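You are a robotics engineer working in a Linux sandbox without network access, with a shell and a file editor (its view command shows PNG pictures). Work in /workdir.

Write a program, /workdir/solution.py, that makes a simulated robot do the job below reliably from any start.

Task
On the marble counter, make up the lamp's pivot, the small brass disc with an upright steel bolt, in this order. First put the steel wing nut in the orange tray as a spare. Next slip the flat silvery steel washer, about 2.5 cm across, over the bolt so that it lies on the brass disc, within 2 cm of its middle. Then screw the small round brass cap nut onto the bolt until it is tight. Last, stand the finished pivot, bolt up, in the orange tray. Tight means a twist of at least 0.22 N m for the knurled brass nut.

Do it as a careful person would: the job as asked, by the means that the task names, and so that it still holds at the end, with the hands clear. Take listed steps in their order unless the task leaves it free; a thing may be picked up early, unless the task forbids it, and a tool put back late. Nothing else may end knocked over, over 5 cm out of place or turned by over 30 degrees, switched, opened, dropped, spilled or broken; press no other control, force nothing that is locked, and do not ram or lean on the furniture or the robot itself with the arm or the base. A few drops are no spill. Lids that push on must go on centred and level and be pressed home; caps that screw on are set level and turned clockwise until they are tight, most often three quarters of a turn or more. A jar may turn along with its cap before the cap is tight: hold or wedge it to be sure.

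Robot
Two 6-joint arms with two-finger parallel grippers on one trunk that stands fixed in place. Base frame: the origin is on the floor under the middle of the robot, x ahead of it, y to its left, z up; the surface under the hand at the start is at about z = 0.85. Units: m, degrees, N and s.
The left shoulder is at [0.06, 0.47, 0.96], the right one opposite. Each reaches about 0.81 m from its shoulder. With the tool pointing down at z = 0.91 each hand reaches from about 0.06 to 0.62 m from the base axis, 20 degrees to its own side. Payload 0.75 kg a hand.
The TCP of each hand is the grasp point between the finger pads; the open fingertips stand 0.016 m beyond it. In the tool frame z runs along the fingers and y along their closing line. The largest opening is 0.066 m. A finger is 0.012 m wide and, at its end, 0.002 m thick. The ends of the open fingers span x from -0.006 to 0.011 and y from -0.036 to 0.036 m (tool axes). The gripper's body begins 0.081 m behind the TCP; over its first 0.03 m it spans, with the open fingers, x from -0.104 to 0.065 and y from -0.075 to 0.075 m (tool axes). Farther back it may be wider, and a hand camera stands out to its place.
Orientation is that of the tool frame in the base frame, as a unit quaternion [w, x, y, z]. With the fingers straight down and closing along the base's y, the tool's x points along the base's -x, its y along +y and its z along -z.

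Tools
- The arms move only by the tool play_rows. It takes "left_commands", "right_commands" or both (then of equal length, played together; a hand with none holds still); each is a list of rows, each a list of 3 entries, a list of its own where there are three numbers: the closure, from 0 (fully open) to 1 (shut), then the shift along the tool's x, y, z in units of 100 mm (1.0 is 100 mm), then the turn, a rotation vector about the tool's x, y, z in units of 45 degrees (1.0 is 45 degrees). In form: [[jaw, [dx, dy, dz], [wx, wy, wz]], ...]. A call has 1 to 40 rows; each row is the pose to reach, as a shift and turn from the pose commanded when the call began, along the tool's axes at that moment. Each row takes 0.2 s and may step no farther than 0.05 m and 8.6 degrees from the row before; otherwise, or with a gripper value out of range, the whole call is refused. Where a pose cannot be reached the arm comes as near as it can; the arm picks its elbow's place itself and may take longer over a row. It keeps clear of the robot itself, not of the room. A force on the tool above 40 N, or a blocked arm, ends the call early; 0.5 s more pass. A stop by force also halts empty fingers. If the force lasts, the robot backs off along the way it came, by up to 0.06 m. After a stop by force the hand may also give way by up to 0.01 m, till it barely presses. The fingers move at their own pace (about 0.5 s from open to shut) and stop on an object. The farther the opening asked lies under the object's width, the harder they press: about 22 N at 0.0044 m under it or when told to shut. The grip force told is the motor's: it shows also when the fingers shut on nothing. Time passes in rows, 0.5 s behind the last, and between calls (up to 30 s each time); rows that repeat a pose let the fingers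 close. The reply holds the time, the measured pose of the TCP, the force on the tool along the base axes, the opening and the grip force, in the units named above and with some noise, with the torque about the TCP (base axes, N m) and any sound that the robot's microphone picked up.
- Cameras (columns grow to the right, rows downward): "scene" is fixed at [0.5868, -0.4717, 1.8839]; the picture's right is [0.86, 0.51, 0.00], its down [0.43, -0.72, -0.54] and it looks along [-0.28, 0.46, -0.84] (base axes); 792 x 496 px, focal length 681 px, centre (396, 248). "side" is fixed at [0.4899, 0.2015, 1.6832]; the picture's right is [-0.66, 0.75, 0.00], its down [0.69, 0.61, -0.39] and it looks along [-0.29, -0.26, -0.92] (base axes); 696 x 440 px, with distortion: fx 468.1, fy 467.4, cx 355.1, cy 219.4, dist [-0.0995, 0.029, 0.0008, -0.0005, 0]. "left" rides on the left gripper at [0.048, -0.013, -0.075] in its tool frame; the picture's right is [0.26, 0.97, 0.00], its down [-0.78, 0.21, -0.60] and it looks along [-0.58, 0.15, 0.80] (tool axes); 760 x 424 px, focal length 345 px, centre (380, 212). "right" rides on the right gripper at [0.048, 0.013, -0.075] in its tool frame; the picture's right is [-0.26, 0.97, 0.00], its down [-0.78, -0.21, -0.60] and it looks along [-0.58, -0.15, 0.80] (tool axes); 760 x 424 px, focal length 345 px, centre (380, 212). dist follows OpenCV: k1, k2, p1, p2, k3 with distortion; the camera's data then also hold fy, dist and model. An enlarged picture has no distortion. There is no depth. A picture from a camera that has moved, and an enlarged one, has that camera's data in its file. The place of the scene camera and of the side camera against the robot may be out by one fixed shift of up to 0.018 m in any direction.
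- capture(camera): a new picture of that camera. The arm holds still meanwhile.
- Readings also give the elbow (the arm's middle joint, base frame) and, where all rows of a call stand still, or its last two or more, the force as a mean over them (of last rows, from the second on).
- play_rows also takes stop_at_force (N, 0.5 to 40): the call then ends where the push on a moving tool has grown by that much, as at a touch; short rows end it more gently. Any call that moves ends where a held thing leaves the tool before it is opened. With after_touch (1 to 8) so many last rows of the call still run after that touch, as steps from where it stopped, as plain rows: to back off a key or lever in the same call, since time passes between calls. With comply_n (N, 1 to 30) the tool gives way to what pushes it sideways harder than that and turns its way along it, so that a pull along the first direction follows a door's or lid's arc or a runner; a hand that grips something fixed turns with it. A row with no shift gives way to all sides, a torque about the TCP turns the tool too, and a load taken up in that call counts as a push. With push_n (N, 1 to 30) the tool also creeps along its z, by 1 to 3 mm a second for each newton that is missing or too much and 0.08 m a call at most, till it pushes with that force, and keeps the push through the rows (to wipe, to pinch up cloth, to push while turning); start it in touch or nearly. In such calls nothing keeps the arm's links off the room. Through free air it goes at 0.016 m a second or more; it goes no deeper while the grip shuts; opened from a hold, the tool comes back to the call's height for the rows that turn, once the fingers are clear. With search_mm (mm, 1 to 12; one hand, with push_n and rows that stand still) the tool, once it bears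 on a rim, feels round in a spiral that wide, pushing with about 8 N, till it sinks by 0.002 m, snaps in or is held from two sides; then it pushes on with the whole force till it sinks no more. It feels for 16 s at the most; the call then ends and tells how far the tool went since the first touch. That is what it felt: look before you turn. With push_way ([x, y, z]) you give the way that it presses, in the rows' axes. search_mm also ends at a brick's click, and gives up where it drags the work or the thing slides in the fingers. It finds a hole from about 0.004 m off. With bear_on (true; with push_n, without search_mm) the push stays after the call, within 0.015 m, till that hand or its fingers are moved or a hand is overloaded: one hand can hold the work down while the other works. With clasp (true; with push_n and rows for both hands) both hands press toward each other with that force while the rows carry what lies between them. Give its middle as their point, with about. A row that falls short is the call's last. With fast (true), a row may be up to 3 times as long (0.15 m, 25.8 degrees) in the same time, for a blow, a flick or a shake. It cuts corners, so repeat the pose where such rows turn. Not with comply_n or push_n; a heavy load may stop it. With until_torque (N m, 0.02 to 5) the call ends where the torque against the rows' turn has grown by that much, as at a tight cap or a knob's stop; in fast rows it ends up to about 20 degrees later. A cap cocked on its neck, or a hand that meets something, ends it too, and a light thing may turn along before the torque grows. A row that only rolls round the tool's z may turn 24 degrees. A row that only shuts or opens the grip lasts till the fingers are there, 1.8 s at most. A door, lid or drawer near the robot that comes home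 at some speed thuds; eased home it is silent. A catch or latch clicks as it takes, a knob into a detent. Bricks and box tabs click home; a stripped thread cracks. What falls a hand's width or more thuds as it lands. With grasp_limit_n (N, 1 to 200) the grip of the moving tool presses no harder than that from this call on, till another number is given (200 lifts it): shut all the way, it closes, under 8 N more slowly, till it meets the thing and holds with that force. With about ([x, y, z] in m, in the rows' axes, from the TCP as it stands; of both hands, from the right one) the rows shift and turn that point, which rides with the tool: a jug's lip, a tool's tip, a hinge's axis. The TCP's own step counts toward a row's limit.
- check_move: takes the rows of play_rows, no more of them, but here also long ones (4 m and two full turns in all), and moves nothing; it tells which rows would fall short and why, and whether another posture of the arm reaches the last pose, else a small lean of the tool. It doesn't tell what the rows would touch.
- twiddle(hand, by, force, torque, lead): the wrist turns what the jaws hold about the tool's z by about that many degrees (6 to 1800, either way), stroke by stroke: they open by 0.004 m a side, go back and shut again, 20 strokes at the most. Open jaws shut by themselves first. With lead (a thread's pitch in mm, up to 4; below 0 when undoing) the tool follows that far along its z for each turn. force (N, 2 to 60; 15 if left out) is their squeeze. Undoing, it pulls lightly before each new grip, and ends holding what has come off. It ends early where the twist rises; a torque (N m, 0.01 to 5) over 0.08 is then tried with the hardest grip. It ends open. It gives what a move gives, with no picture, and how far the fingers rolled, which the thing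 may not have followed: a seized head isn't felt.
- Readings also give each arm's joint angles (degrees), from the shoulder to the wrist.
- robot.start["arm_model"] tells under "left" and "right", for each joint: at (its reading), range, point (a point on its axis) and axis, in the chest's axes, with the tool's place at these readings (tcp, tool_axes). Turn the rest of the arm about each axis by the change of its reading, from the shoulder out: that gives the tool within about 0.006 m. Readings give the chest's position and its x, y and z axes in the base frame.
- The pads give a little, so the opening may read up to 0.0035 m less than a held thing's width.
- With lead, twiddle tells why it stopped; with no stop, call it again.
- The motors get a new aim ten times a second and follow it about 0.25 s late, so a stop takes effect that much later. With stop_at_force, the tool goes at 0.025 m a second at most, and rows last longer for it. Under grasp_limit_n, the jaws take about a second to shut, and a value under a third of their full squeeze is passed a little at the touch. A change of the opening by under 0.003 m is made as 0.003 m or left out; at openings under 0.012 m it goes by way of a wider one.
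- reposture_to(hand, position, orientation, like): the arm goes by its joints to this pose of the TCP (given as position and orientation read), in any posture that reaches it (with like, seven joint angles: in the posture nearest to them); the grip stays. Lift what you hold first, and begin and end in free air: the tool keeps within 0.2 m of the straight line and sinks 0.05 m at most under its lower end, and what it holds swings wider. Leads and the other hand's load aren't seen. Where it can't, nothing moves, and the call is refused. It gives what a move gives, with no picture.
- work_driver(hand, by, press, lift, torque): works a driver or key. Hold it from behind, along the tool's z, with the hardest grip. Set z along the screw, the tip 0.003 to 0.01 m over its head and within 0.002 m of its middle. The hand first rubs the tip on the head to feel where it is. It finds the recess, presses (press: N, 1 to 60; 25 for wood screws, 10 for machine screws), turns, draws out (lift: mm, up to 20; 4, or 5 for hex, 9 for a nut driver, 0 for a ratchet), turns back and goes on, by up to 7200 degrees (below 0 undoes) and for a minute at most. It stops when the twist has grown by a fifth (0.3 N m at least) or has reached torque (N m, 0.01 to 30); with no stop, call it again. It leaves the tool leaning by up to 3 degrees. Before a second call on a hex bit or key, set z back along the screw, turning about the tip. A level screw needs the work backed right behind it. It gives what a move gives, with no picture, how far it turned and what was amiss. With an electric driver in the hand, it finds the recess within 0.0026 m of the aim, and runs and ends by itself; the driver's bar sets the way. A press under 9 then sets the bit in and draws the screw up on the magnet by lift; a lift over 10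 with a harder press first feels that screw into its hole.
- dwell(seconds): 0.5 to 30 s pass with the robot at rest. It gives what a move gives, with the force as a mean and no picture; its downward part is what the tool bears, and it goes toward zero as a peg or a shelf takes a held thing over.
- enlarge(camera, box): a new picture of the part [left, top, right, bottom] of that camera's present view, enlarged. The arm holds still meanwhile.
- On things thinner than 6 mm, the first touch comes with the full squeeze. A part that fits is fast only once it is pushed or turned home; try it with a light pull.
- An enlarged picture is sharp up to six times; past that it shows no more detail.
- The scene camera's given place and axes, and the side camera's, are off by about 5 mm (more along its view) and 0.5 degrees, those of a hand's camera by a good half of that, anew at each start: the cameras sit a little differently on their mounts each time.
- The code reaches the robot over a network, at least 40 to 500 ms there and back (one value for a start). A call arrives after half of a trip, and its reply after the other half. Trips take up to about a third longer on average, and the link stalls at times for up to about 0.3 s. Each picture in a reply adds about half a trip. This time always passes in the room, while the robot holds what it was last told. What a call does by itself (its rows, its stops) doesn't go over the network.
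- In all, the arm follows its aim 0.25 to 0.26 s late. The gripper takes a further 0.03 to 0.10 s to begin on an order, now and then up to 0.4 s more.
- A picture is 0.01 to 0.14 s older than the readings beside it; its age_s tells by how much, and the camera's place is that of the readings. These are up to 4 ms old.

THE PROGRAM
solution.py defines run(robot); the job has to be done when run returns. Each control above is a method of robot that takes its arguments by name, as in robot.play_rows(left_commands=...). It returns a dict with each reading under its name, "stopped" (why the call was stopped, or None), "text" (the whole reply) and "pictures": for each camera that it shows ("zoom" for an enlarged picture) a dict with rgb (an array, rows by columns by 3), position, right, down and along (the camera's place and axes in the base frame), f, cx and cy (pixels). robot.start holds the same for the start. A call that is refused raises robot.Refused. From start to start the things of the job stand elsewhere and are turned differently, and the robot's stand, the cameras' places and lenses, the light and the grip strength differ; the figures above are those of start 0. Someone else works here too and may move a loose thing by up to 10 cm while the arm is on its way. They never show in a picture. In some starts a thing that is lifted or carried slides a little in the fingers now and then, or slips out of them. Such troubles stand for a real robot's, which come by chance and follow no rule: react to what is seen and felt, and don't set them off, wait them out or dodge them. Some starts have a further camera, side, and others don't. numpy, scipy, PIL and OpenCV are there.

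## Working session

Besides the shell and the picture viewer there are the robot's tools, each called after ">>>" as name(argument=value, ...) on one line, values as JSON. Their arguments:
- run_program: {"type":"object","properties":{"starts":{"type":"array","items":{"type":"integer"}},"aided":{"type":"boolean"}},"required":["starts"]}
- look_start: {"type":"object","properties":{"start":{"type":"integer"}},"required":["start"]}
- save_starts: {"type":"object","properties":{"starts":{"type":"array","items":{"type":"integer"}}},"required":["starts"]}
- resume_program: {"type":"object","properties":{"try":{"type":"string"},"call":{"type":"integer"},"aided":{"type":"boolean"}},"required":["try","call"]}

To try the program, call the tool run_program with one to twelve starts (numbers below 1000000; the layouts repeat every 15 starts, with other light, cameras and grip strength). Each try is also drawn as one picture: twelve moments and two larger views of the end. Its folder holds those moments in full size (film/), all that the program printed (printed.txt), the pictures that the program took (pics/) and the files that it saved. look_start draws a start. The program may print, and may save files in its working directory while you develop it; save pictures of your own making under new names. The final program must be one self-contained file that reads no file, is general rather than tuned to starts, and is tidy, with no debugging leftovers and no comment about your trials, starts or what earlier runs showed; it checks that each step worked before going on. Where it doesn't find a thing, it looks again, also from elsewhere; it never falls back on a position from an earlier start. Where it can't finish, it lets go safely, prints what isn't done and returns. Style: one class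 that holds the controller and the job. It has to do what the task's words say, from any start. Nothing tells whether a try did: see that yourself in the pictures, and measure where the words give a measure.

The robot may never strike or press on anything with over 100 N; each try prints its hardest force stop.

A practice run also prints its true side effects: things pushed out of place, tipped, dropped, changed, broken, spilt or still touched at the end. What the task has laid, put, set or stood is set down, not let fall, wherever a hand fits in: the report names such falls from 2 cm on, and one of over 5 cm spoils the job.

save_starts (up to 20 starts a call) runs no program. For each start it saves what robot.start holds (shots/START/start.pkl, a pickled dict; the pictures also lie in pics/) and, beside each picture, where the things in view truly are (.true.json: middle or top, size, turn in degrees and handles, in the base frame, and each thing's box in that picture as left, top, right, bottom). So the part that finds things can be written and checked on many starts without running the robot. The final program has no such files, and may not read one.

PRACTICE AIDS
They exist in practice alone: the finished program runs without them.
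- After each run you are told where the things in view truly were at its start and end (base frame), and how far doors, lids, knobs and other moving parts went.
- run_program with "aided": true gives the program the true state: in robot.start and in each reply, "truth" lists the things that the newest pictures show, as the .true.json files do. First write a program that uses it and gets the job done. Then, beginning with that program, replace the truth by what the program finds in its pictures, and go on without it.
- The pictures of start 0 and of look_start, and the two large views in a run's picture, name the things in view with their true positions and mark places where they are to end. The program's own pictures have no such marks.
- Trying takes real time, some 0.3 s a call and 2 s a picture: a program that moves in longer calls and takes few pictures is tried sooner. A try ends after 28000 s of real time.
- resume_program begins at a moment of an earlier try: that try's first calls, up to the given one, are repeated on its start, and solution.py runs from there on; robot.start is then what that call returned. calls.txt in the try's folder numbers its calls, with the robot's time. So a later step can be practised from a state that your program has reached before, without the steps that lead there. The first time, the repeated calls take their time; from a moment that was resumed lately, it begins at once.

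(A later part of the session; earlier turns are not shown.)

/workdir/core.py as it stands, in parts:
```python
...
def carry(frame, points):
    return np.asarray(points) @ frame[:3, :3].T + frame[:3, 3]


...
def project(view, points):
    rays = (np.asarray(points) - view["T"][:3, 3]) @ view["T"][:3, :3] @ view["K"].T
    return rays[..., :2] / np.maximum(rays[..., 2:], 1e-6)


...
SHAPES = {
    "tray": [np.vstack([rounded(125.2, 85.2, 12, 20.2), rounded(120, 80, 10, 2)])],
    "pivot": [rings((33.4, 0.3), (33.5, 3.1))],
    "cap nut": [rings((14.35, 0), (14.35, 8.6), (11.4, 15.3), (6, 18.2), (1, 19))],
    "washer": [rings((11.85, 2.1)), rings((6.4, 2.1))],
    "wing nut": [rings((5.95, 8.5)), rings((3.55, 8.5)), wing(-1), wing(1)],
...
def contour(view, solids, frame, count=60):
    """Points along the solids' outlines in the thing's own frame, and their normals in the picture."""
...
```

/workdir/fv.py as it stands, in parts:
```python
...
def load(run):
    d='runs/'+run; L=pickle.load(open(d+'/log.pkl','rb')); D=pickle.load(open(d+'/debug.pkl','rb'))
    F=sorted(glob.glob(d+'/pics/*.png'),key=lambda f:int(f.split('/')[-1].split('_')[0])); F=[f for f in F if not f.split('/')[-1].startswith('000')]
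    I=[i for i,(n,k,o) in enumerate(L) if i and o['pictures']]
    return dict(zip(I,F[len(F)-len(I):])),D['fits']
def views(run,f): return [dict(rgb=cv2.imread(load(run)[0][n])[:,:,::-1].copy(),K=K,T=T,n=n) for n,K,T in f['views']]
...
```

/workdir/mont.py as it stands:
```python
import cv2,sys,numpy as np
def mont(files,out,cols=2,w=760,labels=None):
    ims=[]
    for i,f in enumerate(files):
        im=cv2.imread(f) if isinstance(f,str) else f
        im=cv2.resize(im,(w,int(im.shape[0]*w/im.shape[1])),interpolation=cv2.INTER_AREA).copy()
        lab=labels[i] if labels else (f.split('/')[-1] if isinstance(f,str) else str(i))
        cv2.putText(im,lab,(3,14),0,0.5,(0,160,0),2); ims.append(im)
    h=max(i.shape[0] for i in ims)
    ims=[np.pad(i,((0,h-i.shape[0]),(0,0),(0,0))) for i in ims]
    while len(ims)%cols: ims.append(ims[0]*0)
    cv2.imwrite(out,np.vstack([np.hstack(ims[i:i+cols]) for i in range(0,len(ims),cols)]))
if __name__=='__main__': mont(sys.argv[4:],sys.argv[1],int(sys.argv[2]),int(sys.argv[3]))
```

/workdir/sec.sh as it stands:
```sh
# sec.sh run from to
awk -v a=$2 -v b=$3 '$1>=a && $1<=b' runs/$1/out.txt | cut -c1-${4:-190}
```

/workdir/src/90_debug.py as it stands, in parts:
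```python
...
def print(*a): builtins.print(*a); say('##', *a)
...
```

>>> run_program(starts=[30,31,32,33,35,36,37,38,40,43], aided=true)

```text
start 30: the program ran to its end; ended at 754 s after 575 calls; force stops 0; side effects: none; picture: runs/021_start30/film.png
truly, at the start (base frame, m): wing nut middle [0.332, 0.106, 0.86], turned 119.0 degrees; orange sponge dish middle [0.351, -0.04, 0.861], turned 51.0 degrees; washer middle [0.429, 0.06, 0.851], turned 166.0 degrees; brass pivot disc middle [0.451, 0.174, 0.88], turned 19.0 degrees; orange sponge dish top [0.351, -0.04, 0.853], turned 51.0 degrees; lamp arm middle [0.523, 0.418, 0.882], turned -166.0 degrees; lamp arm middle [0.533, 0.338, 0.882], turned -172.0 degrees; white carrier bag middle [0.485, 0.599, 0.877]; knurled brass nut middle [0.38, 0.2, 0.859], turned -90.0 degrees; brass hub cover middle [0.702, 0.362, 0.913], turned -172.0 degrees; two-pin lamp plug middle [0.649, 0.257, 0.857], turned -90.0 degrees; short batten middle [0.645, 0.535, 0.861], turned -75.0 degrees; plywood offcut middle [0.353, -0.302, 0.856], turned -90.0 degrees; long brown board middle [0.731, 0.25, 0.877], turned -75.0 degrees; heat gun middle [0.472, 0.7, 0.881], turned -98.0 degrees; pale blue plastic wrapper middle [0.667, 0.653, 0.851]
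truly, at the end (base frame, m): wing nut middle [0.371, -0.011, 0.863], turned 141.0 degrees; orange sponge dish middle [0.351, -0.04, 0.861], turned 51.0 degrees; washer middle [0.342, -0.05, 0.86], turned 177.0 degrees; brass pivot disc middle [0.341, -0.05, 0.884], turned 28.0 degrees; orange sponge dish top [0.351, -0.04, 0.853], turned 51.0 degrees; plywood offcut middle [0.353, -0.302, 0.856], turned -90.0 degrees; lamp arm middle [0.523, 0.418, 0.882], turned -166.0 degrees; lamp arm middle [0.533, 0.338, 0.882], turned -172.0 degrees; white carrier bag middle [0.485, 0.599, 0.877]; knurled brass nut middle [0.341, -0.05, 0.913], turned 100.0 degrees; two-pin lamp plug middle [0.649, 0.257, 0.857], turned -90.0 degrees
Done: find the things.
Done: put the wing nut in the tray.
Done: slip the washer over the bolt.
Twist on the cap nut: 0.29 N m.
Done: screw the cap nut tight.
Done: stand the pivot in the tray.
Done: see that both stand in the tray.

start 31: the program ran to its end; ended at 946 s after 647 calls; force stops 0; side effects: none; picture: runs/021_start31/film.png
truly, at the start (base frame, m): wing nut middle [0.37, 0.029, 0.86], turned 112.0 degrees; orange sponge dish middle [0.338, -0.083, 0.861], turned -166.0 degrees; washer middle [0.283, 0.155, 0.851], turned 48.0 degrees; brass pivot disc middle [0.392, 0.106, 0.88], turned -68.0 degrees; orange sponge dish top [0.338, -0.083, 0.853], turned -166.0 degrees; knurled brass nut middle [0.33, 0.2, 0.859], turned -90.0 degrees; plywood offcut middle [0.303, -0.302, 0.856], turned -90.0 degrees; lamp arm middle [0.483, 0.338, 0.882], turned -172.0 degrees; lamp arm middle [0.473, 0.418, 0.882], turned -166.0 degrees; crumpled clear wrapper middle [0.6, 0.083, 0.854]; two-pin lamp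 plug middle [0.599, 0.256, 0.857], turned -90.0 degrees; wood block middle [0.666, 0.013, 0.861], turned -90.0 degrees
truly, at the end (base frame, m): wing nut middle [0.308, -0.091, 0.863], turned 59.0 degrees; orange sponge dish middle [0.338, -0.083, 0.861], turned -166.0 degrees; washer middle [0.355, -0.08, 0.86], turned -84.0 degrees; brass pivot disc middle [0.353, -0.08, 0.884], turned 153.0 degrees; orange sponge dish top [0.338, -0.083, 0.853], turned -166.0 degrees; plywood offcut middle [0.303, -0.302, 0.856], turned -90.0 degrees; lamp arm middle [0.473, 0.418, 0.882], turned -166.0 degrees; lamp arm middle [0.483, 0.338, 0.882], turned -172.0 degrees; white carrier bag middle [0.435, 0.599, 0.877]; knurled brass nut middle [0.353, -0.08, 0.913], turned 136.0 degrees; two-pin lamp plug middle [0.599, 0.256, 0.857], turned -90.0 degrees; brass hub cover middle [0.652, 0.362, 0.913], turned -172.0 degrees; heat gun middle [0.422, 0.7, 0.881], turned -98.0 degrees; heat gun cord middle [0.279, 0.433, 0.585]
truly, parts that move: left cupboard door turns from 0 (shut) to 100 (open) degrees: 2.2 at the start, 2.2 to 2.2 on the way, 2.2 at the end
Done: find the things.
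Done: put the wing nut in the tray.
Done: slip the washer over the bolt.
Twist on the cap nut: 0.37 N m.
Done: screw the cap nut tight.
Done: stand the pivot in the tray.
Done: see that both stand in the tray.

start 32: the program ran to its end; ended at 1046 s after 674 calls; force stops 0; side effects: none; picture: runs/021_start32/film.png
truly, at the start (base frame, m): wing nut middle [0.328, -0.04, 0.86], turned -89.0 degrees; orange sponge dish middle [0.464, -0.086, 0.861], turned -105.0 degrees; washer middle [0.432, 0.075, 0.851], turned -77.0 degrees; brass pivot disc middle [0.478, 0.142, 0.88], turned -9.0 degrees; orange sponge dish top [0.464, -0.086, 0.853], turned -105.0 degrees; knurled brass nut middle [0.38, 0.15, 0.859], turned -90.0 degrees; lamp arm middle [0.533, 0.288, 0.882], turned -172.0 degrees; plywood offcut middle [0.353, -0.352, 0.856], turned -90.0 degrees; lamp arm middle [0.523, 0.368, 0.882], turned -166.0 degrees; two-pin lamp plug middle [0.649, 0.207, 0.857], turned -90.0 degrees; crumpled clear wrapper middle [0.65, 0.033, 0.854]
truly, at the end (base frame, m): wing nut middle [0.474, -0.052, 0.863], turned -151.0 degrees; orange sponge dish middle [0.464, -0.086, 0.861], turned -105.0 degrees; washer middle [0.457, -0.1, 0.86], turned -106.0 degrees; brass pivot disc middle [0.458, -0.1, 0.884], turned -32.0 degrees; orange sponge dish top [0.464, -0.086, 0.853], turned -105.0 degrees; plywood offcut middle [0.353, -0.352, 0.856], turned -90.0 degrees; lamp arm middle [0.523, 0.368, 0.882], turned -166.0 degrees; white carrier bag middle [0.485, 0.549, 0.877]; lamp arm middle [0.533, 0.288, 0.882], turned -172.0 degrees; knurled brass nut middle [0.458, -0.1, 0.913], turned 62.0 degrees; heat gun middle [0.472, 0.65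, 0.881], turned -98.0 degrees; heat gun cord middle [0.329, 0.383, 0.585]
Done: find the things.
Trouble: the wing nut is not where it was expected.
Done: put the wing nut in the tray.
Done: slip the washer over the bolt.
Twist on the cap nut: 0.30 N m.
Done: screw the cap nut tight.
Trouble: the tray is not where it was expected.
Done: stand the pivot in the tray.
Done: see that both stand in the tray.

start 33: the program ran to its end; ended at 750 s after 647 calls; force stops 0; side effects: none; picture: runs/021_start33/film.png
truly, at the start (base frame, m): wing nut middle [0.447, 0.071, 0.86], turned -148.0 degrees; orange sponge dish middle [0.332, -0.063, 0.861], turned 88.0 degrees; washer middle [0.367, 0.043, 0.851], turned -88.0 degrees; brass pivot disc middle [0.408, 0.17, 0.88], turned -119.0 degrees; orange sponge dish top [0.332, -0.063, 0.853], turned 88.0 degrees; knurled brass nut middle [0.33, 0.2, 0.859], turned -90.0 degrees; lamp arm middle [0.483, 0.338, 0.882], turned -172.0 degrees; lamp arm middle [0.473, 0.418, 0.882], turned -166.0 degrees; plywood offcut middle [0.303, -0.302, 0.856], turned -90.0 degrees; two-pin lamp plug middle [0.599, 0.256, 0.857], turned -90.0 degrees; brass hub cover middle [0.652, 0.362, 0.913], turned -172.0 degrees; crumpled clear wrapper middle [0.6, 0.083, 0.854]; long brown board middle [0.681, 0.25, 0.877], turned -75.0 degrees; white carrier bag middle [0.435, 0.599, 0.877]; wood block middle [0.666, 0.013, 0.861], turned -90.0 degrees
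truly, at the end (base frame, m): wing nut middle [0.331, -0.029, 0.863], turned 133.0 degrees; orange sponge dish middle [0.332, -0.063, 0.861], turned 88.0 degrees; washer middle [0.332, -0.078, 0.86], turned -121.0 degrees; brass pivot disc middle [0.331, -0.079, 0.884], turned -178.0 degrees; orange sponge dish top [0.332, -0.063, 0.853], turned 88.0 degrees; plywood offcut middle [0.303, -0.302, 0.856], turned -90.0 degrees; lamp arm middle [0.473, 0.418, 0.882], turned -166.0 degrees; lamp arm middle [0.483, 0.338, 0.882], turned -172.0 degrees; white carrier bag middle [0.435, 0.599, 0.877]; knurled brass nut middle [0.331, -0.079, 0.912], turned 19.0 degrees; two-pin lamp plug middle [0.599, 0.256, 0.857], turned -90.0 degrees; brass hub cover middle [0.652, 0.362, 0.913], turned -172.0 degrees; heat gun middle [0.422, 0.7, 0.881], turned -98.0 degrees; heat gun cord middle [0.279, 0.433, 0.585]
truly, parts that move: left cupboard door turns from 0 (shut) to 100 (open) degrees: 2.2 at the start, 2.2 to 2.2 on the way, 2.2 at the end
Done: find the things.
Done: put the wing nut in the tray.
Trouble: the washer caught on something on its way down.
Done: slip the washer over the bolt.
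Twist on the cap nut: 0.42 N m.
Done: screw the cap nut tight.
Done: stand the pivot in the tray.
Done: see that both stand in the tray.

start 35: the program ran to its end; ended at 834 s after 643 calls; force stops 0; side effects: none; picture: runs/021_start35/film.png
truly, at the start (base frame, m): wing nut middle [0.287, 0.005, 0.86], turned -102.0 degrees; orange sponge dish middle [0.417, -0.096, 0.861], turned -82.0 degrees; washer middle [0.444, 0.1, 0.851], turned 129.0 degrees; brass pivot disc middle [0.416, 0.187, 0.88], turned -178.0 degrees; orange sponge dish top [0.417, -0.096, 0.853], turned -82.0 degrees; knurled brass nut middle [0.33, 0.2, 0.859], turned -90.0 degrees; lamp arm middle [0.483, 0.338, 0.882], turned -172.0 degrees; lamp arm middle [0.473, 0.418, 0.882], turned -166.0 degrees; two-pin lamp plug middle [0.599, 0.256, 0.857], turned -90.0 degrees; plywood offcut middle [0.303, -0.302, 0.856], turned -90.0 degrees; crumpled clear wrapper middle [0.6, 0.083, 0.854]; brass hub cover middle [0.652, 0.362, 0.913], turned -172.0 degrees; long brown board middle [0.681, 0.25, 0.877], turned -75.0 degrees; wood block middle [0.666, 0.013, 0.861], turned -90.0 degrees; pale wood strip middle [0.74, 0.185, 0.884], turned -77.0 degrees; white carrier bag middle [0.435, 0.599, 0.877]
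truly, at the end (base frame, m): wing nut middle [0.424, -0.133, 0.863], turned -172.0 degrees; orange sponge dish middle [0.418, -0.101, 0.861], turned -82.0 degrees; washer middle [0.415, -0.079, 0.86], turned 92.0 degrees; brass pivot disc middle [0.414, -0.08, 0.884], turned 151.0 degrees; orange sponge dish top [0.418, -0.101, 0.853], turned -82.0 degrees; plywood offcut middle [0.303, -0.302, 0.856], turned -90.0 degrees; lamp arm middle [0.473, 0.418, 0.882], turned -166.0 degrees; lamp arm middle [0.483, 0.338, 0.882], turned -172.0 degrees; white carrier bag middle [0.435, 0.599, 0.877]; knurled brass nut middle [0.414, -0.08, 0.913], turned 52.0 degrees; two-pin lamp plug middle [0.599, 0.256, 0.857], turned -90.0 degrees; brass hub cover middle [0.652, 0.362, 0.913], turned -172.0 degrees; heat gun middle [0.422, 0.7, 0.881], turned -98.0 degrees; heat gun cord middle [0.279, 0.433, 0.585]
truly, parts that move: mixer tap spout turns from 0 (shut) to 60 (open) degrees: 0 at the start, 0 to 0 on the way, 0 at the end
Done: find the things.
Done: put the wing nut in the tray.
Trouble: the washer caught on something on its way down.
Trouble: the washer does not sit well in the fingers.
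Done: slip the washer over the bolt.
Twist on the cap nut: 0.38 N m.
Done: screw the cap nut tight.
Done: stand the pivot in the tray.
Done: see that both stand in the tray.

start 36: the program ran to its end; ended at 122 s after 105 calls; force stops 0; side effects: none; picture: runs/021_start36/film.png
truly, at the start (base frame, m): wing nut middle [0.3, 0.063, 0.86], turned -13.0 degrees; orange sponge dish middle [0.413, -0.071, 0.861], turned 72.0 degrees; washer middle [0.284, 0.168, 0.851], turned 144.0 degrees; brass pivot disc middle [0.369, 0.126, 0.88], turned -94.0 degrees; orange sponge dish top [0.413, -0.071, 0.853], turned 72.0 degrees; knurled brass nut middle [0.33, 0.2, 0.859], turned -90.0 degrees; plywood offcut middle [0.303, -0.302, 0.856], turned -90.0 degrees; lamp arm middle [0.483, 0.338, 0.882], turned -172.0 degrees; lamp arm middle [0.473, 0.418, 0.882], turned -166.0 degrees; crumpled clear wrapper middle [0.6, 0.083, 0.854]; two-pin lamp plug middle [0.599, 0.257, 0.857], turned -90.0 degrees; wood block middle [0.666, 0.013, 0.861], turned -90.0 degrees; brass hub cover middle [0.652, 0.362, 0.913], turned -172.0 degrees
truly, at the end (base frame, m): wing nut middle [0.357, -0.056, 0.86], turned -151.0 degrees; orange sponge dish middle [0.414, -0.071, 0.861], turned 73.0 degrees; washer middle [0.284, 0.168, 0.851], turned 144.0 degrees; brass pivot disc middle [0.369, 0.126, 0.88], turned -94.0 degrees; orange sponge dish top [0.414, -0.071, 0.853], turned 73.0 degrees; plywood offcut middle [0.303, -0.302, 0.856], turned -90.0 degrees; knurled brass nut middle [0.33, 0.2, 0.859], turned -90.0 degrees; lamp arm middle [0.473, 0.418, 0.882], turned -166.0 degrees; lamp arm middle [0.483, 0.338, 0.882], turned -172.0 degrees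; white carrier bag middle [0.435, 0.599, 0.877]; two-pin lamp plug middle [0.599, 0.257, 0.857], turned -90.0 degrees; brass hub cover middle [0.652, 0.362, 0.913], turned -172.0 degrees; heat gun middle [0.422, 0.7, 0.881], turned -98.0 degrees; heat gun cord middle [0.279, 0.433, 0.585]
Done: find the things.
Trouble: the wing nut has slipped from the fingers.
Trouble: the wing nut is out of reach.
Trouble: the wing nut is out of reach.
Trouble: the wing nut is out of reach.
Trouble: the wing nut is out of reach.
Trouble: the wing nut is out of reach.
Trouble: the wing nut is out of reach.
Not done: put the wing nut in the tray.
Not done: slip the washer over the bolt.
Not done: screw the cap nut tight.
Not done: stand the pivot in the tray.
Not done: see that both stand in the tray.

start 37: the program ran to its end; ended at 827 s after 590 calls; force stops 0; side effects: none; picture: runs/021_start37/film.png
truly, at the start (base frame, m): wing nut middle [0.286, -0.004, 0.86], turned -164.0 degrees; orange sponge dish middle [0.394, 0.049, 0.861], turned -168.0 degrees; washer middle [0.287, 0.198, 0.851], turned 174.0 degrees; brass pivot disc middle [0.357, 0.166, 0.88], turned -177.0 degrees; orange sponge dish top [0.394, 0.049, 0.853], turned -168.0 degrees; lamp arm middle [0.483, 0.388, 0.882], turned -172.0 degrees; lamp arm middle [0.473, 0.468, 0.882], turned -166.0 degrees; knurled brass nut middle [0.33, 0.25, 0.859], turned -90.0 degrees; two-pin lamp plug middle [0.599, 0.307, 0.857], turned -90.0 degrees; brass hub cover middle [0.652, 0.412, 0.913], turned -172.0 degrees; plywood offcut middle [0.303, -0.252, 0.856], turned -90.0 degrees; long brown board middle [0.681, 0.3, 0.877], turned -75.0 degrees; white carrier bag middle [0.435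, 0.649, 0.877]; crumpled clear wrapper middle [0.6, 0.133, 0.854]; mixer tap spout middle [0.729, -0.38, 1.12], turned to 0.0 degrees (shut 0.0, open 60.0); black lamp lead middle [0.749, 0.345, 0.888]
truly, at the end (base frame, m): wing nut middle [0.365, 0.043, 0.863], turned -123.0 degrees; orange sponge dish middle [0.395, 0.049, 0.861], turned -168.0 degrees; washer middle [0.411, 0.055, 0.86], turned 161.0 degrees; brass pivot disc middle [0.41, 0.054, 0.884], turned 166.0 degrees; orange sponge dish top [0.395, 0.049, 0.853], turned -168.0 degrees; plywood offcut middle [0.303, -0.252, 0.856], turned -90.0 degrees; lamp arm middle [0.483, 0.388, 0.882], turned -172.0 degrees; lamp arm middle [0.473, 0.468, 0.882], turned -166.0 degrees; knurled brass nut middle [0.41, 0.054, 0.912], turned 62.0 degrees; two-pin lamp plug middle [0.599, 0.307, 0.857], turned -90.0 degrees
truly, parts that move: mixer tap spout turns from 0 (shut) to 60 (open) degrees: 0 at the start, 0 to 0 on the way, 0 at the end; left cupboard door turns from 0 (shut) to 100 (open) degrees: 2.2 at the start, 2.2 to 2.2 on the way, 2.2 at the end
Done: find the things.
Trouble: the wing nut is not where it was expected.
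Done: put the wing nut in the tray.
Done: slip the washer over the bolt.
Twist on the cap nut: 0.35 N m.
Done: screw the cap nut tight.
Done: stand the pivot in the tray.
Done: see that both stand in the tray.

start 38: the program ran to its end; ended at 791 s after 578 calls; force stops 0; side effects: none; picture: runs/021_start38/film.png
truly, at the start (base frame, m): wing nut middle [0.28, -0.047, 0.86], turned -72.0 degrees; orange sponge dish middle [0.38, -0.07, 0.861], turned 0.0 degrees; washer middle [0.345, 0.008, 0.851], turned -21.0 degrees; brass pivot disc middle [0.372, 0.136, 0.88], turned 90.0 degrees; orange sponge dish top [0.38, -0.07, 0.853], turned 0.0 degrees; knurled brass nut middle [0.33, 0.2, 0.859], turned -90.0 degrees; plywood offcut middle [0.303, -0.302, 0.856], turned -90.0 degrees; lamp arm middle [0.483, 0.338, 0.882], turned -172.0 degrees; crumpled clear wrapper middle [0.6, 0.083, 0.854]; lamp arm middle [0.473, 0.418, 0.882], turned -166.0 degrees; wood block middle [0.666, 0.013, 0.861], turned -90.0 degrees; two-pin lamp plug middle [0.599, 0.256, 0.857], turned -90.0 degrees
truly, at the end (base frame, m): wing nut middle [0.35, -0.068, 0.863], turned -131.0 degrees; orange sponge dish middle [0.381, -0.069, 0.861], turned 0.0 degrees; washer middle [0.396, -0.069, 0.86], turned -84.0 degrees; brass pivot disc middle [0.395, -0.069, 0.884], turned 0.0 degrees; orange sponge dish top [0.381, -0.069, 0.853], turned 0.0 degrees; plywood offcut middle [0.303, -0.302, 0.856], turned -90.0 degrees; lamp arm middle [0.473, 0.418, 0.882], turned -166.0 degrees; lamp arm middle [0.483, 0.338, 0.882], turned -172.0 degrees; white carrier bag middle [0.435, 0.599, 0.877]; knurled brass nut middle [0.395, -0.069, 0.912], turned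 -16.0 degrees; two-pin lamp plug middle [0.599, 0.256, 0.857], turned -90.0 degrees; brass hub cover middle [0.652, 0.362, 0.913], turned -172.0 degrees; heat gun middle [0.422, 0.7, 0.881], turned -98.0 degrees; heat gun cord middle [0.279, 0.433, 0.585]
truly, parts that move: left cupboard door turns from 0 (shut) to 100 (open) degrees: 2.2 at the start, 2.2 to 2.2 on the way, 2.2 at the end
Done: find the things.
Trouble: the wing nut is not where it was expected.
Done: put the wing nut in the tray.
Done: slip the washer over the bolt.
Twist on the cap nut: 0.39 N m.
Done: screw the cap nut tight.
Done: stand the pivot in the tray.
Done: see that both stand in the tray.

start 40: the program ran to its end; ended at 906 s after 594 calls; force stops 0; side effects: none; picture: runs/021_start40/film.png
truly, at the start (base frame, m): wing nut middle [0.469, 0.02, 0.86], turned -163.0 degrees; orange sponge dish middle [0.362, -0.136, 0.861], turned 95.0 degrees; washer middle [0.327, 0.099, 0.851], turned -135.0 degrees; brass pivot disc middle [0.454, 0.099, 0.88], turned -40.0 degrees; orange sponge dish top [0.362, -0.136, 0.853], turned 95.0 degrees; knurled brass nut middle [0.38, 0.15, 0.859], turned -90.0 degrees; plywood offcut middle [0.353, -0.352, 0.856], turned -90.0 degrees; lamp arm middle [0.533, 0.288, 0.882], turned -172.0 degrees; lamp arm middle [0.523, 0.368, 0.882], turned -166.0 degrees; crumpled clear wrapper middle [0.65, 0.033, 0.854]
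truly, at the end (base frame, m): wing nut middle [0.363, -0.168, 0.863], turned 50.0 degrees; orange sponge dish middle [0.359, -0.135, 0.861], turned 95.0 degrees; washer middle [0.359, -0.118, 0.86], turned -158.0 degrees; brass pivot disc middle [0.358, -0.119, 0.884], turned -79.0 degrees; orange sponge dish top [0.359, -0.135, 0.853], turned 95.0 degrees; plywood offcut middle [0.353, -0.352, 0.856], turned -90.0 degrees; knurled brass nut middle [0.358, -0.119, 0.912], turned 37.0 degrees; lamp arm middle [0.523, 0.368, 0.882], turned -166.0 degrees; white carrier bag middle [0.485, 0.549, 0.877]; lamp arm middle [0.533, 0.288, 0.882], turned -172.0 degrees; heat gun middle [0.472, 0.65, 0.881], turned -98.0 degrees; heat gun cord middle [0.329, 0.383, 0.585]
truly, parts that move: left cupboard door turns from 0 (shut) to 100 (open) degrees: 2.2 at the start, 2.2 to 2.2 on the way, 2.2 at the end
Done: find the things.
Done: put the wing nut in the tray.
Done: slip the washer over the bolt.
Twist on the cap nut: 0.40 N m.
Done: screw the cap nut tight.
Done: stand the pivot in the tray.
Done: see that both stand in the tray.

start 43: the program ran to its end; ended at 121 s after 94 calls; force stops 0; side effects: none; picture: runs/021_start43/film.png
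truly, at the start (base frame, m): wing nut middle [0.27, 0.162, 0.86], turned 109.0 degrees; orange sponge dish middle [0.38, -0.039, 0.861], turned -94.0 degrees; washer middle [0.265, 0.094, 0.851], turned 12.0 degrees; brass pivot disc middle [0.344, 0.123, 0.88], turned -32.0 degrees; orange sponge dish top [0.38, -0.039, 0.853], turned -94.0 degrees; knurled brass nut middle [0.33, 0.25, 0.859], turned -90.0 degrees; plywood offcut middle [0.303, -0.252, 0.856], turned -90.0 degrees; lamp arm middle [0.483, 0.388, 0.882], turned -172.0 degrees; lamp arm middle [0.473, 0.468, 0.882], turned -166.0 degrees; two-pin lamp plug middle [0.599, 0.307, 0.857], turned -90.0 degrees; brass hub cover middle [0.652, 0.412, 0.913], turned -172.0 degrees; white carrier bag middle [0.435, 0.649, 0.877]; long brown board middle [0.681, 0.3, 0.877], turned -75.0 degrees; crumpled clear wrapper middle [0.6, 0.133, 0.854]; wood block middle [0.666, 0.063, 0.861], turned -90.0 degrees
truly, at the end (base frame, m): wing nut middle [0.304, 0.104, 0.86], turned 95.0 degrees; orange sponge dish middle [0.38, -0.039, 0.861], turned -94.0 degrees; washer middle [0.265, 0.094, 0.851], turned 12.0 degrees; brass pivot disc middle [0.344, 0.123, 0.88], turned -32.0 degrees; orange sponge dish top [0.38, -0.039, 0.853], turned -94.0 degrees; plywood offcut middle [0.303, -0.252, 0.856], turned -90.0 degrees; knurled brass nut middle [0.33, 0.25, 0.859], turned -90.0 degrees; lamp arm middle [0.483, 0.388, 0.882], turned -172.0 degrees; lamp arm middle [0.473, 0.468, 0.882], turned -166.0 degrees; white carrier bag middle [0.435, 0.649, 0.877]; two-pin lamp plug middle [0.599, 0.307, 0.857], turned -90.0 degrees; short batten middle [0.595, 0.585, 0.861], turned -75.0 degrees
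Done: find the things.
Trouble: the wing nut has slipped from the fingers.
Trouble: the wing nut is out of reach.
Trouble: the wing nut is out of reach.
Trouble: the wing nut is out of reach.
Trouble: the wing nut is out of reach.
Trouble: the wing nut is out of reach.
Trouble: the wing nut is out of reach.
Not done: put the wing nut in the tray.
Not done: slip the washer over the bolt.
Not done: screw the cap nut tight.
Not done: stand the pivot in the tray.
Not done: see that both stand in the tray.
```

```bash
cd /workdir; sh sec.sh 021_start36 55 80; echo; sh sec.sh 021_start43 45 70; cat > one.py <<'E'
import pickle,numpy as np,sys
from scipy.spatial.transform import Rotation as R
run,hand,a,b=sys.argv[1],sys.argv[2],int(sys.argv[3]),int(sys.argv[4]); names=sys.argv[5:]
L=pickle.load(open(f'runs/{run}/log.pkl','rb'))
f=lambda v,d=0:'('+' '.join('%.*f'%(d,x) for x in v)+')'
for i in range(a,b+1):
    n,k,o=L[i]
    if 'left_position' in o: print(i,n[:4],'t%.1f'%o['clock'],f((np.array(o[hand+'_position'])-[0,0,.85])*1000,1),'F',f(o[hand+'_wrist_force']),'w%.1f g%.0f'%(o[hand+'_width']*1000,o[hand+'_grip_force']),*['%s t%d y%d'%(f((np.array(t['centre'])-[0,0,.85])*1000),t['tilt'],t['yaw']) for nm in names for t in o.get('truth',[]) if nm in t['name'] and 'centre' in t])
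E
python3 one.py 021_start36 right 56 70 wing; python3 one.py 021_start43 left 48 58 wing
```

```text
55   lower x3 miss(-0.2 0.8 -0.7) L tips(305.8 64.2 5.6) z(29.0 -6.9) r-82 lag(-1 -1 -3) F(-5 12 1) w25.2 
56   set_opening x1 L tips(305.9 65.0 5.7) z(29.1 -6.8) r-82 lag(-1 -1 -3) F(-4 12 1) w11.5 grip33
56  > put left tray t112
60   !! play_rows stopped in row 6 (left hand): the held thing left the tool; the commanded pose is now the measured one
61   travel x5 L tips(374.0 -54.7 41.0) z(16.8 -19.9) r-18 lag(1 1 -2) F(3 -8 2) w0.0 
61 ## Trouble: the wing nut has slipped from the fingers.
61 > clear_hands  t125
62  set_opening x1 L tips(374.1 -54.6 40.7) z(16.7 -19.9) r-19 lag(1 1 -2) F(2 -5 2) w43.7 grip0
64  travel x2 L tips(355.0 -31.0 105.4) z(17.3 -20.2) r-19 lag(0 -1 13) F(12 -19 2) w43.7 
66 > stow_wing_nut  t135
66 ## Trouble: the wing nut is out of reach.
66 > clear_hands  t136
66 > stow_wing_nut  t136
70  travel x4 L tips(251.6 377.2 159.8) z(0.1 -1.1) r-25 lag(-2 3 0) F(10 -6 3) w43.7 
73  travel x3 R tips(285.7 -43.9 166.5) z(-7.8 -1.7) r-47 lag(-1 3 -2) F(-13 -23 -10) w65.9 
78 ## Trouble: the wing nut is out of reach.
78 > clear_hands  t162
78 > stow_wing_nut  t162
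79  travel x1 R tips(284.7 -42.5 168.4) z(-7.9 -1.7) r-47 lag(0 1 -1) F(-14 -23 -11) w65.9 

46   settle x2 miss(-0.7 1.2 -1.7) L tips(270.2 159.0 16.6) z(3.5 -9.5) r19 lag(-3 1 -5) F(1 -1 7) w24.9
49   sight x1 wing nut q0.66/1.00 at(269.3 160.6) moved(0.0 0.0) win@(270 162 10) t0 y109
51   settle x2 miss(0.5 0.1 -0.4) L tips(270.5 156.8 9.4) z(3.6 -10.1) r20 lag(-2 1 -4) F(0 -2 6) w24.9
53   lower x2 miss(0.4 0.5 -0.5) L tips(269.7 157.7 3.5) z(3.1 -9.7) r20 lag(-2 1 -4) F(-3 3 3) w24.9 
54   set_opening x1 L tips(269.9 157.8 3.4) z(3.3 -9.6) r20 lag(-2 1 -3) F(1 -2 10) w11.6 grip29
54  > put left tray t105
56   travel x2 L tips(296.7 121.8 45.6) z(4.3 -8.9) r14 lag(-0 -3 -0) F(-5 9 1) w1.7 
56 ## Trouble: the wing nut has slipped from the fingers.
56 > clear_hands  t110
57  set_opening x1 L tips(296.8 120.7 46.7) z(4.3 -8.9) r14 lag(-1 -2 -2) F(-7 13 -0) w43.8 grip0
59  travel x2 L tips(293.0 129.2 99.4) z(4.6 -8.6) r14 lag(-0 0 10) F(10 -15 1) w43.8 
61 > stow_wing_nut  t121
61 ## Trouble: the wing nut is out of reach.
61 > clear_hands  t121
61 > stow_wing_nut  t121
63  travel x2 L tips(283.2 121.4 165.2) z(-7.6 1.1) r-47 lag(2 -1 -1) F(-10 14 -7) w65.8 
68 ## Trouble: the wing nut is out of reach.
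68 > clear_hands  t141
68 > stow_wing_nut  t141
69  travel x1 L tips(284.9 120.6 166.9) z(-7.5 1.2) r-48 lag(0 -0 -0) F(-3 2 1) w65.8 
56 play t62.2 (250.7 -380.9 174.3) F (4 1 -1) w65.9 g0 (300 63 10) t0 y-13
57 play t63.6 (250.7 -380.9 174.4) F (3 3 0) w65.9 g0 (299 65 22) t0 y-13
58 play t65.5 (250.6 -381.0 174.4) F (3 1 0) w65.9 g0 (322 27 24) t3 y-24
59 play t67.3 (250.6 -381.0 174.4) F (3 2 0) w65.9 g0 (344 -12 41) t5 y-35
60 play t69.7 (250.6 -381.1 174.5) F (3 1 2) w65.9 g0 (357 -56 10) t0 y-151
61 play t70.9 (250.5 -381.0 174.4) F (3 0 3) w65.9 g0 (357 -56 10) t0 y-151
62 play t72.1 (250.5 -381.0 174.3) F (3 1 2) w65.9 g0 (357 -56 10) t0 y-151
63 play t74.1 (250.4 -380.8 174.4) F (-2 0 -3) w65.9 g0 (357 -56 10) t0 y-151
64 play t75.5 (250.4 -380.8 174.4) F (-1 0 -2) w65.9 g0 (357 -56 10) t0 y-151
65 dwel t76.7 (250.4 -380.8 174.5) F (-2 0 -1) w65.9 g0 (357 -56 10) t0 y-151
67 play t79.1 (250.4 -380.8 174.5) F (-1 0 -1) w65.9 g0 (357 -56 10) t0 y-151
68 play t81.1 (250.4 -380.8 174.6) F (-1 -0 -1) w65.9 g0 (357 -56 10) t0 y-151
69 play t83.1 (250.4 -380.8 174.6) F (0 -0 -1) w65.9 g0 (357 -56 10) t0 y-151
70 play t85.2 (250.4 -380.8 174.6) F (-0 -0 -1) w65.9 g0 (357 -56 10) t0 y-151
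50 play t63.0 (271.7 154.1 27.7) F (0 0 6) w24.9 g0 (270 162 10) t0 y109
51 play t64.3 (271.7 152.8 25.6) F (0 -2 6) w24.9 g0 (270 162 10) t0 y109
52 play t65.7 (271.9 152.6 24.3) F (2 -1 7) w24.9 g0 (270 162 10) t0 y109
53 play t67.0 (271.0 153.6 19.7) F (-3 3 3) w24.9 g0 (270 162 10) t0 y109
54 play t68.3 (271.2 153.7 19.6) F (1 -2 10) w11.6 g29 (270 162 10) t0 y109
55 play t70.1 (270.3 156.5 41.1) F (0 -1 -10) w11.6 g29 (268 164 28) t1 y109
56 play t72.0 (297.9 117.5 61.8) F (-5 9 1) w1.7 g30 (295 127 41) t8 y114
57 play t73.4 (298.0 116.4 62.9) F (-7 13 -0) w43.8 g0 (304 104 10) t0 y95
58 play t75.6 (297.9 118.9 111.8) F (2 -1 -8) w43.8 g0 (304 104 10) t0 y95
```

```bash
cd /workdir && for r in 33 35; do grep -B9 -A14 "washer caught" runs/021_start$r/out.txt | cut -c1-175; echo; done; grep -B7 -A3 "tray is not" runs/021_start32/out.txt | cut -c1-175
```

```text
128   sight x1 pivot q0.79/0.92 at(406.7 171.6) moved(0.0 0.0) piv@(408 170 30) t0 y-119
130   settle x2 miss(-0.4 -0.0 -1.9) L tips(408.2 170.6 68.9) z(0.4 -0.7) r4 lag(-1 1 9) F(14 -12 2) w22.6
133   sight_hold x1 q0.82/0.79 hold(4.3 0.0 16.0) up(-1.7 -0.0) was@(409 170 69) t0 y-73
134   sight x1 pivot q0.76/0.80 at(406.6 171.7) moved(0.0 0.0) piv@(408 170 30) t0 y-119
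144   settle x10 miss(-0.2 -0.7 -0.9) L tips(408.5 170.7 64.9) z(2.2 -1.9) r3 lag(0 -2 10) F(-1 1 -6) w22.6
151   press x1 -3 L tips(408.7 169.7 60.7) z(1.5 -1.6) r4 lag(-0 -1 -5) F(-5 7 4) w22.6
151   lower x7 miss(-1.1 0.9 -4.6) L tips(408.7 169.7 60.7) z(1.5 -1.6) r4 lag(-0 -1 -5) F(-5 7 4) w22.6 was@(410 169 61) t4 y-72
158   press x1 -6 L tips(408.6 169.7 55.5) z(1.3 -1.4) r3 lag(-2 -1 -8) F(-6 4 8) w22.4
158   lower x7 miss(-0.9 0.9 -47.4) L tips(408.6 169.7 55.5) z(1.3 -1.4) r3 lag(-2 -1 -8) F(-6 4 8) w22.4 was@(409 169 57) t42 y-69
158 ## Trouble: the washer caught on something on its way down.
158 > clear_hands  t296
158  > put left t296
162   travel x4 L tips(346.3 51.8 19.7) z(1.1 -1.0) r3 lag(-0 -3 -1) F(-11 16 0) w22.4 was@(349 52 21) t42 y-83
165   sight_hold x1 q0.31/0.88 hold(4.8 0.3 15.9) up(-21.5 -0.0) was@(349 51 21) t42 y-83
167   settle x2 miss(-0.4 -0.4 -1.3) L tips(346.1 48.7 8.9) z(10.0 -18.8) r8 lag(-0 -2 14) F(10 -14 -3) w22.4
170   sight_hold x1 q0.48/0.90 hold(5.7 0.9 15.8) up(-36.1 -0.0) was@(343 48 7) t22 y-81
174   settle x4 miss(-0.3 0.0 -1.3) L tips(346.2 46.7 6.8) z(17.3 -31.4) r18 lag(-1 -3 12) F(9 -9 -4) w22.4
181   press x1 -5.3 L tips(347.0 44.7 5.0) z(17.7 -31.5) r16 lag(-0 -2 -4) F(-7 9 7) w22.4
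181   lower x7 miss(-1.6 2.7 -3.5) L tips(347.0 44.7 5.0) z(17.7 -31.5) r16 lag(-0 -2 -4) F(-7 9 7) w22.4 was@(344 43 4) t7 y-78
182   set_opening x1 L tips(348.7 44.4 4.9) z(17.9 -31.7) r18 lag(-2 -1 -3) F(-4 7 8) w38.4 grip0
184   travel x2 L tips(312.8 106.7 103.1) z(18.5 -31.9) r10 lag(-1 1 8) F(8 -13 1) w38.4 
187   sight x1 washer q0.83/1.00 at(343.0 42.9) moved(0.1 0.0) was@(344 43 1) t0 y-78
187 > lay_washer  t364
187  > pick left washer 0 t364

133   sight_hold x1 q0.82/0.72 hold(4.0 0.4 16.0) up(0.0 -0.0) was@(414 186 79) t1 y128
134   sight x1 pivot q0.81/0.77 at(416.3 187.2) moved(-0.1 0.0) piv@(416 187 30) t0 y-178
137   settle x3 miss(-0.6 -0.4 -1.0) L tips(417.4 186.5 68.0) z(0.4 -0.2) r5 lag(-1 1 -7) F(2 -2 5) w22.7
140   sight_hold x1 q0.82/0.73 hold(4.3 0.4 16.0) up(0.7 -0.0) was@(416 188 69) t1 y128
141   sight x1 pivot q0.75/0.75 at(416.4 187.1) moved(0.1 0.0) piv@(416 187 30) t0 y-178
145   settle x4 miss(0.1 -0.2 0.1) L tips(417.8 185.4 63.9) z(-0.1 -0.1) r5 lag(-0 -2 -3) F(-13 11 -2) w22.7
152   lower x7 miss(-0.9 0.5 1.2) L tips(418.1 185.3 54.8) z(-0.7 0.7) r5 lag(-2 -0 -10) F(-11 10 4) w22.4 was@(417 186 57) t39 y124
156   press x1 -9.5 L tips(418.4 184.7 54.1) z(-0.6 0.4) r5 lag(-1 -1 -6) F(2 -1 9) w22.5
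156   lower x4 miss(-1.2 1.1 -46.1) L tips(418.4 184.7 54.1) z(-0.6 0.4) r5 lag(-1 -1 -6) F(2 -1 9) w22.5 was@(417 186 57) t37 y121
156 ## Trouble: the washer caught on something on its way down.
156 > clear_hands  t324
156  > put left t324
159   travel x3 L tips(434.9 111.4 34.4) z(-0.8 0.8) r-0 lag(1 -3 -3) F(-15 16 -1) w22.5 was@(433 112 37) t36 y121
162   sight_hold x1 q0.27/0.88 hold(4.3 0.4 16.0) up(0.7 -0.0) was@(433 112 37) t36 y121
162  > let_go left t340
180   lower x18 miss(-0.1 -0.6 -0.0) L tips(436.5 111.6 0.0) z(-0.7 0.7) r0 lag(-2 2 -14) F(0 0 12) w22.4 was@(433 112 3) t9 y120
181   set_opening x1 L tips(440.8 115.6 0.0) z(-0.4 1.0) r0 lag(-7 -2 -14) F(-11 14 6) w37.9 grip0
183   travel x2 L tips(440.6 113.1 102.5) z(-0.4 0.9) r-0 lag(1 1 -3) F(-18 17 -7) w38.3 
185 ## Trouble: the washer does not sit well in the fingers.
185 > clear_hands  t390
185 > lay_washer  t390
185  > pick left washer 0 t390
186   travel x1 L tips(437.3 113.4 103.6) z(0.2 0.3) r0 lag(-2 -0 14) F(21 -20 5) w38.3 
189   sight x1 washer q0.92/1.00 at(434.8 113.1) moved(0.0 0.0) was@(433 112 1) t0 y120

528   settle x3 miss(0.0 -0.2 -1.0) L tips(452.9 131.9 56.0) z(9.5 -38.7) r77 lag(1 -1 -3) F(-10 7 2) w44.5
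531   lower x3 miss(-1.9 0.7 0.2) L tips(454.2 131.3 48.9) z(9.7 -38.4) r77 lag(-1 0 -4) F(-12 6 0) w44.5 
532   set_opening x1 L tips(453.8 130.2 49.8) z(9.5 -38.8) r78 lag(-1 1 -5) F(-2 2 4) w26.6 grip25
532  > put left tray t1471
538   travel x6 L tips(463.2 -104.2 84.4) z(19.2 -33.3) r7 lag(-1 -2 1) F(-21 28 -5) w26.6 piv@(463 -97 65) t1 y-34
541   sight_hold x1 q0.68/0.48 hold(39.6 0.3 51.0) up(-40.3 0.0) piv@(463 -97 65) t1 y-34
541   sight RAISED q0.43/0.18
541 ## Trouble: the tray is not where it was expected.
541 > clear_hands  t1508
541  > put left t1508
547   travel x6 L tips(470.7 122.0 90.6) z(38.5 -10.0) r-59 lag(-1 1 15) F(13 -16 -2) w26.6 piv@(461 123 70) t0 y10
```

```bash
cd /workdir && python3 fv.py 021_start33:133,134 021_start35:140,141 021_start32:541 021_start30:$(grep "sight_hold" runs/021_start30/out.txt | sed -n 4p | cut -d' ' -f1) && python3 - <<'E'
from fv import *
ims=[cv2.imread('v/a.jpg')[:300,:1500]]
row=[]
for run,n in (('021_start35',141),('021_start32',541)):
    f=[f for f in load(run)[1] if f['at']==n][-1]; v=views(run,f)[0]; im=v['rgb'][:,:,::-1].copy()
    for s in ([f['solids']]+[SHAPES['bolt end']]*(n==141)):
        for u in project(v,carry(f['result'][0],contour(v,s,f['result'][0],80)[0])): cv2.circle(im,(int(round(u[0])),int(round(u[1]))),1,(255,0,0),-1)
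    row.append(cv2.resize(im,(750,418)))
cv2.imwrite('v/a.jpg',np.vstack(ims+[np.hstack(row)]))
E
for r in runs/021_*; do n=$(grep -n "> put left pivot" $r/out.txt | head -1 | cut -d: -f1); [ -n "$n" ] && tail -n +$n $r/out.txt | grep -m3 "sight_hold\|lower" | tail -2 | cut -c1-150; done
```

```text
129   sight_hold x1 q0.82/0.81 hold(2.3 0.1 16.0) up(1.0 0.0) was@(451 174 71) t1 y166
140   lower x3 miss(0.6 0.3 -0.0) L tips(450.1 170.4 56.0) z(-0.6 0.7) r7 lag(-1 -0 -4) F(-6 5 1) w23.1 was@(450 174 59) t1 y166
142   sight_hold x1 q0.80/0.87 hold(2.7 0.3 16.0) up(-0.2 0.0) was@(393 107 66) t0 y49
150   lower x5 miss(1.9 -0.7 3.3) L tips(391.8 107.2 52.7) z(-0.5 0.3) r-0 lag(0 -1 -2) F(-11 13 -3) w23.0 was@(391 107 53) t0 y49
157   sight_hold x1 q0.88/0.82 hold(3.0 -0.1 16.0) up(-0.5 -0.0) was@(477 143 69) t1 y-78
174   lower x8 miss(-0.0 0.5 1.8) L tips(474.5 143.4 54.2) z(0.5 -0.6) r6 lag(-1 1 -5) F(-11 9 0) w23.0 was@(478 142 56) t1 y-78
133   sight_hold x1 q0.82/0.79 hold(4.3 0.0 16.0) up(-1.7 -0.0) was@(409 170 69) t0 y-73
151   lower x7 miss(-1.1 0.9 -4.6) L tips(408.7 169.7 60.7) z(1.5 -1.6) r4 lag(-0 -1 -5) F(-5 7 4) w22.6 was@(410 169 61) t4 y-72
140   sight_hold x1 q0.82/0.73 hold(4.3 0.4 16.0) up(0.7 -0.0) was@(416 188 69) t1 y128
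152   lower x7 miss(-0.9 0.5 1.2) L tips(418.1 185.3 54.8) z(-0.7 0.7) r5 lag(-2 -0 -10) F(-11 10 4) w22.4 was@(417 186 57) t39 y124
180   sight_hold x1 q0.84/0.80 hold(4.6 0.3 16.0) up(1.1 -0.0) was@(356 167 71) t2 y176
200   lower x7 miss(-1.0 1.0 0.1) L tips(359.2 164.6 55.9) z(-0.8 0.4) r1 lag(-0 -0 -4) F(1 -1 4) w22.4 was@(357 165 58) t2 y176
160   sight_hold x1 q0.82/0.87 hold(2.9 0.1 16.0) up(1.6 -0.0) was@(371 137 67) t1 y9
171   lower x5 miss(1.4 -0.7 2.1) L tips(370.0 137.4 53.9) z(-1.6 1.3) r-2 lag(1 0 -3) F(-12 10 -2) w22.6 was@(370 137 56) t2 y9
143   sight_hold x1 q0.82/0.87 hold(4.2 0.2 16.0) up(0.4 0.0) was@(454 99 70) t1 y-121
159   lower x6 miss(1.0 -0.3 -0.5) L tips(454.3 99.9 56.5) z(-0.3 0.1) r2 lag(1 1 -5) F(-4 4 2) w22.1 was@(453 99 58) t0 y-120
```

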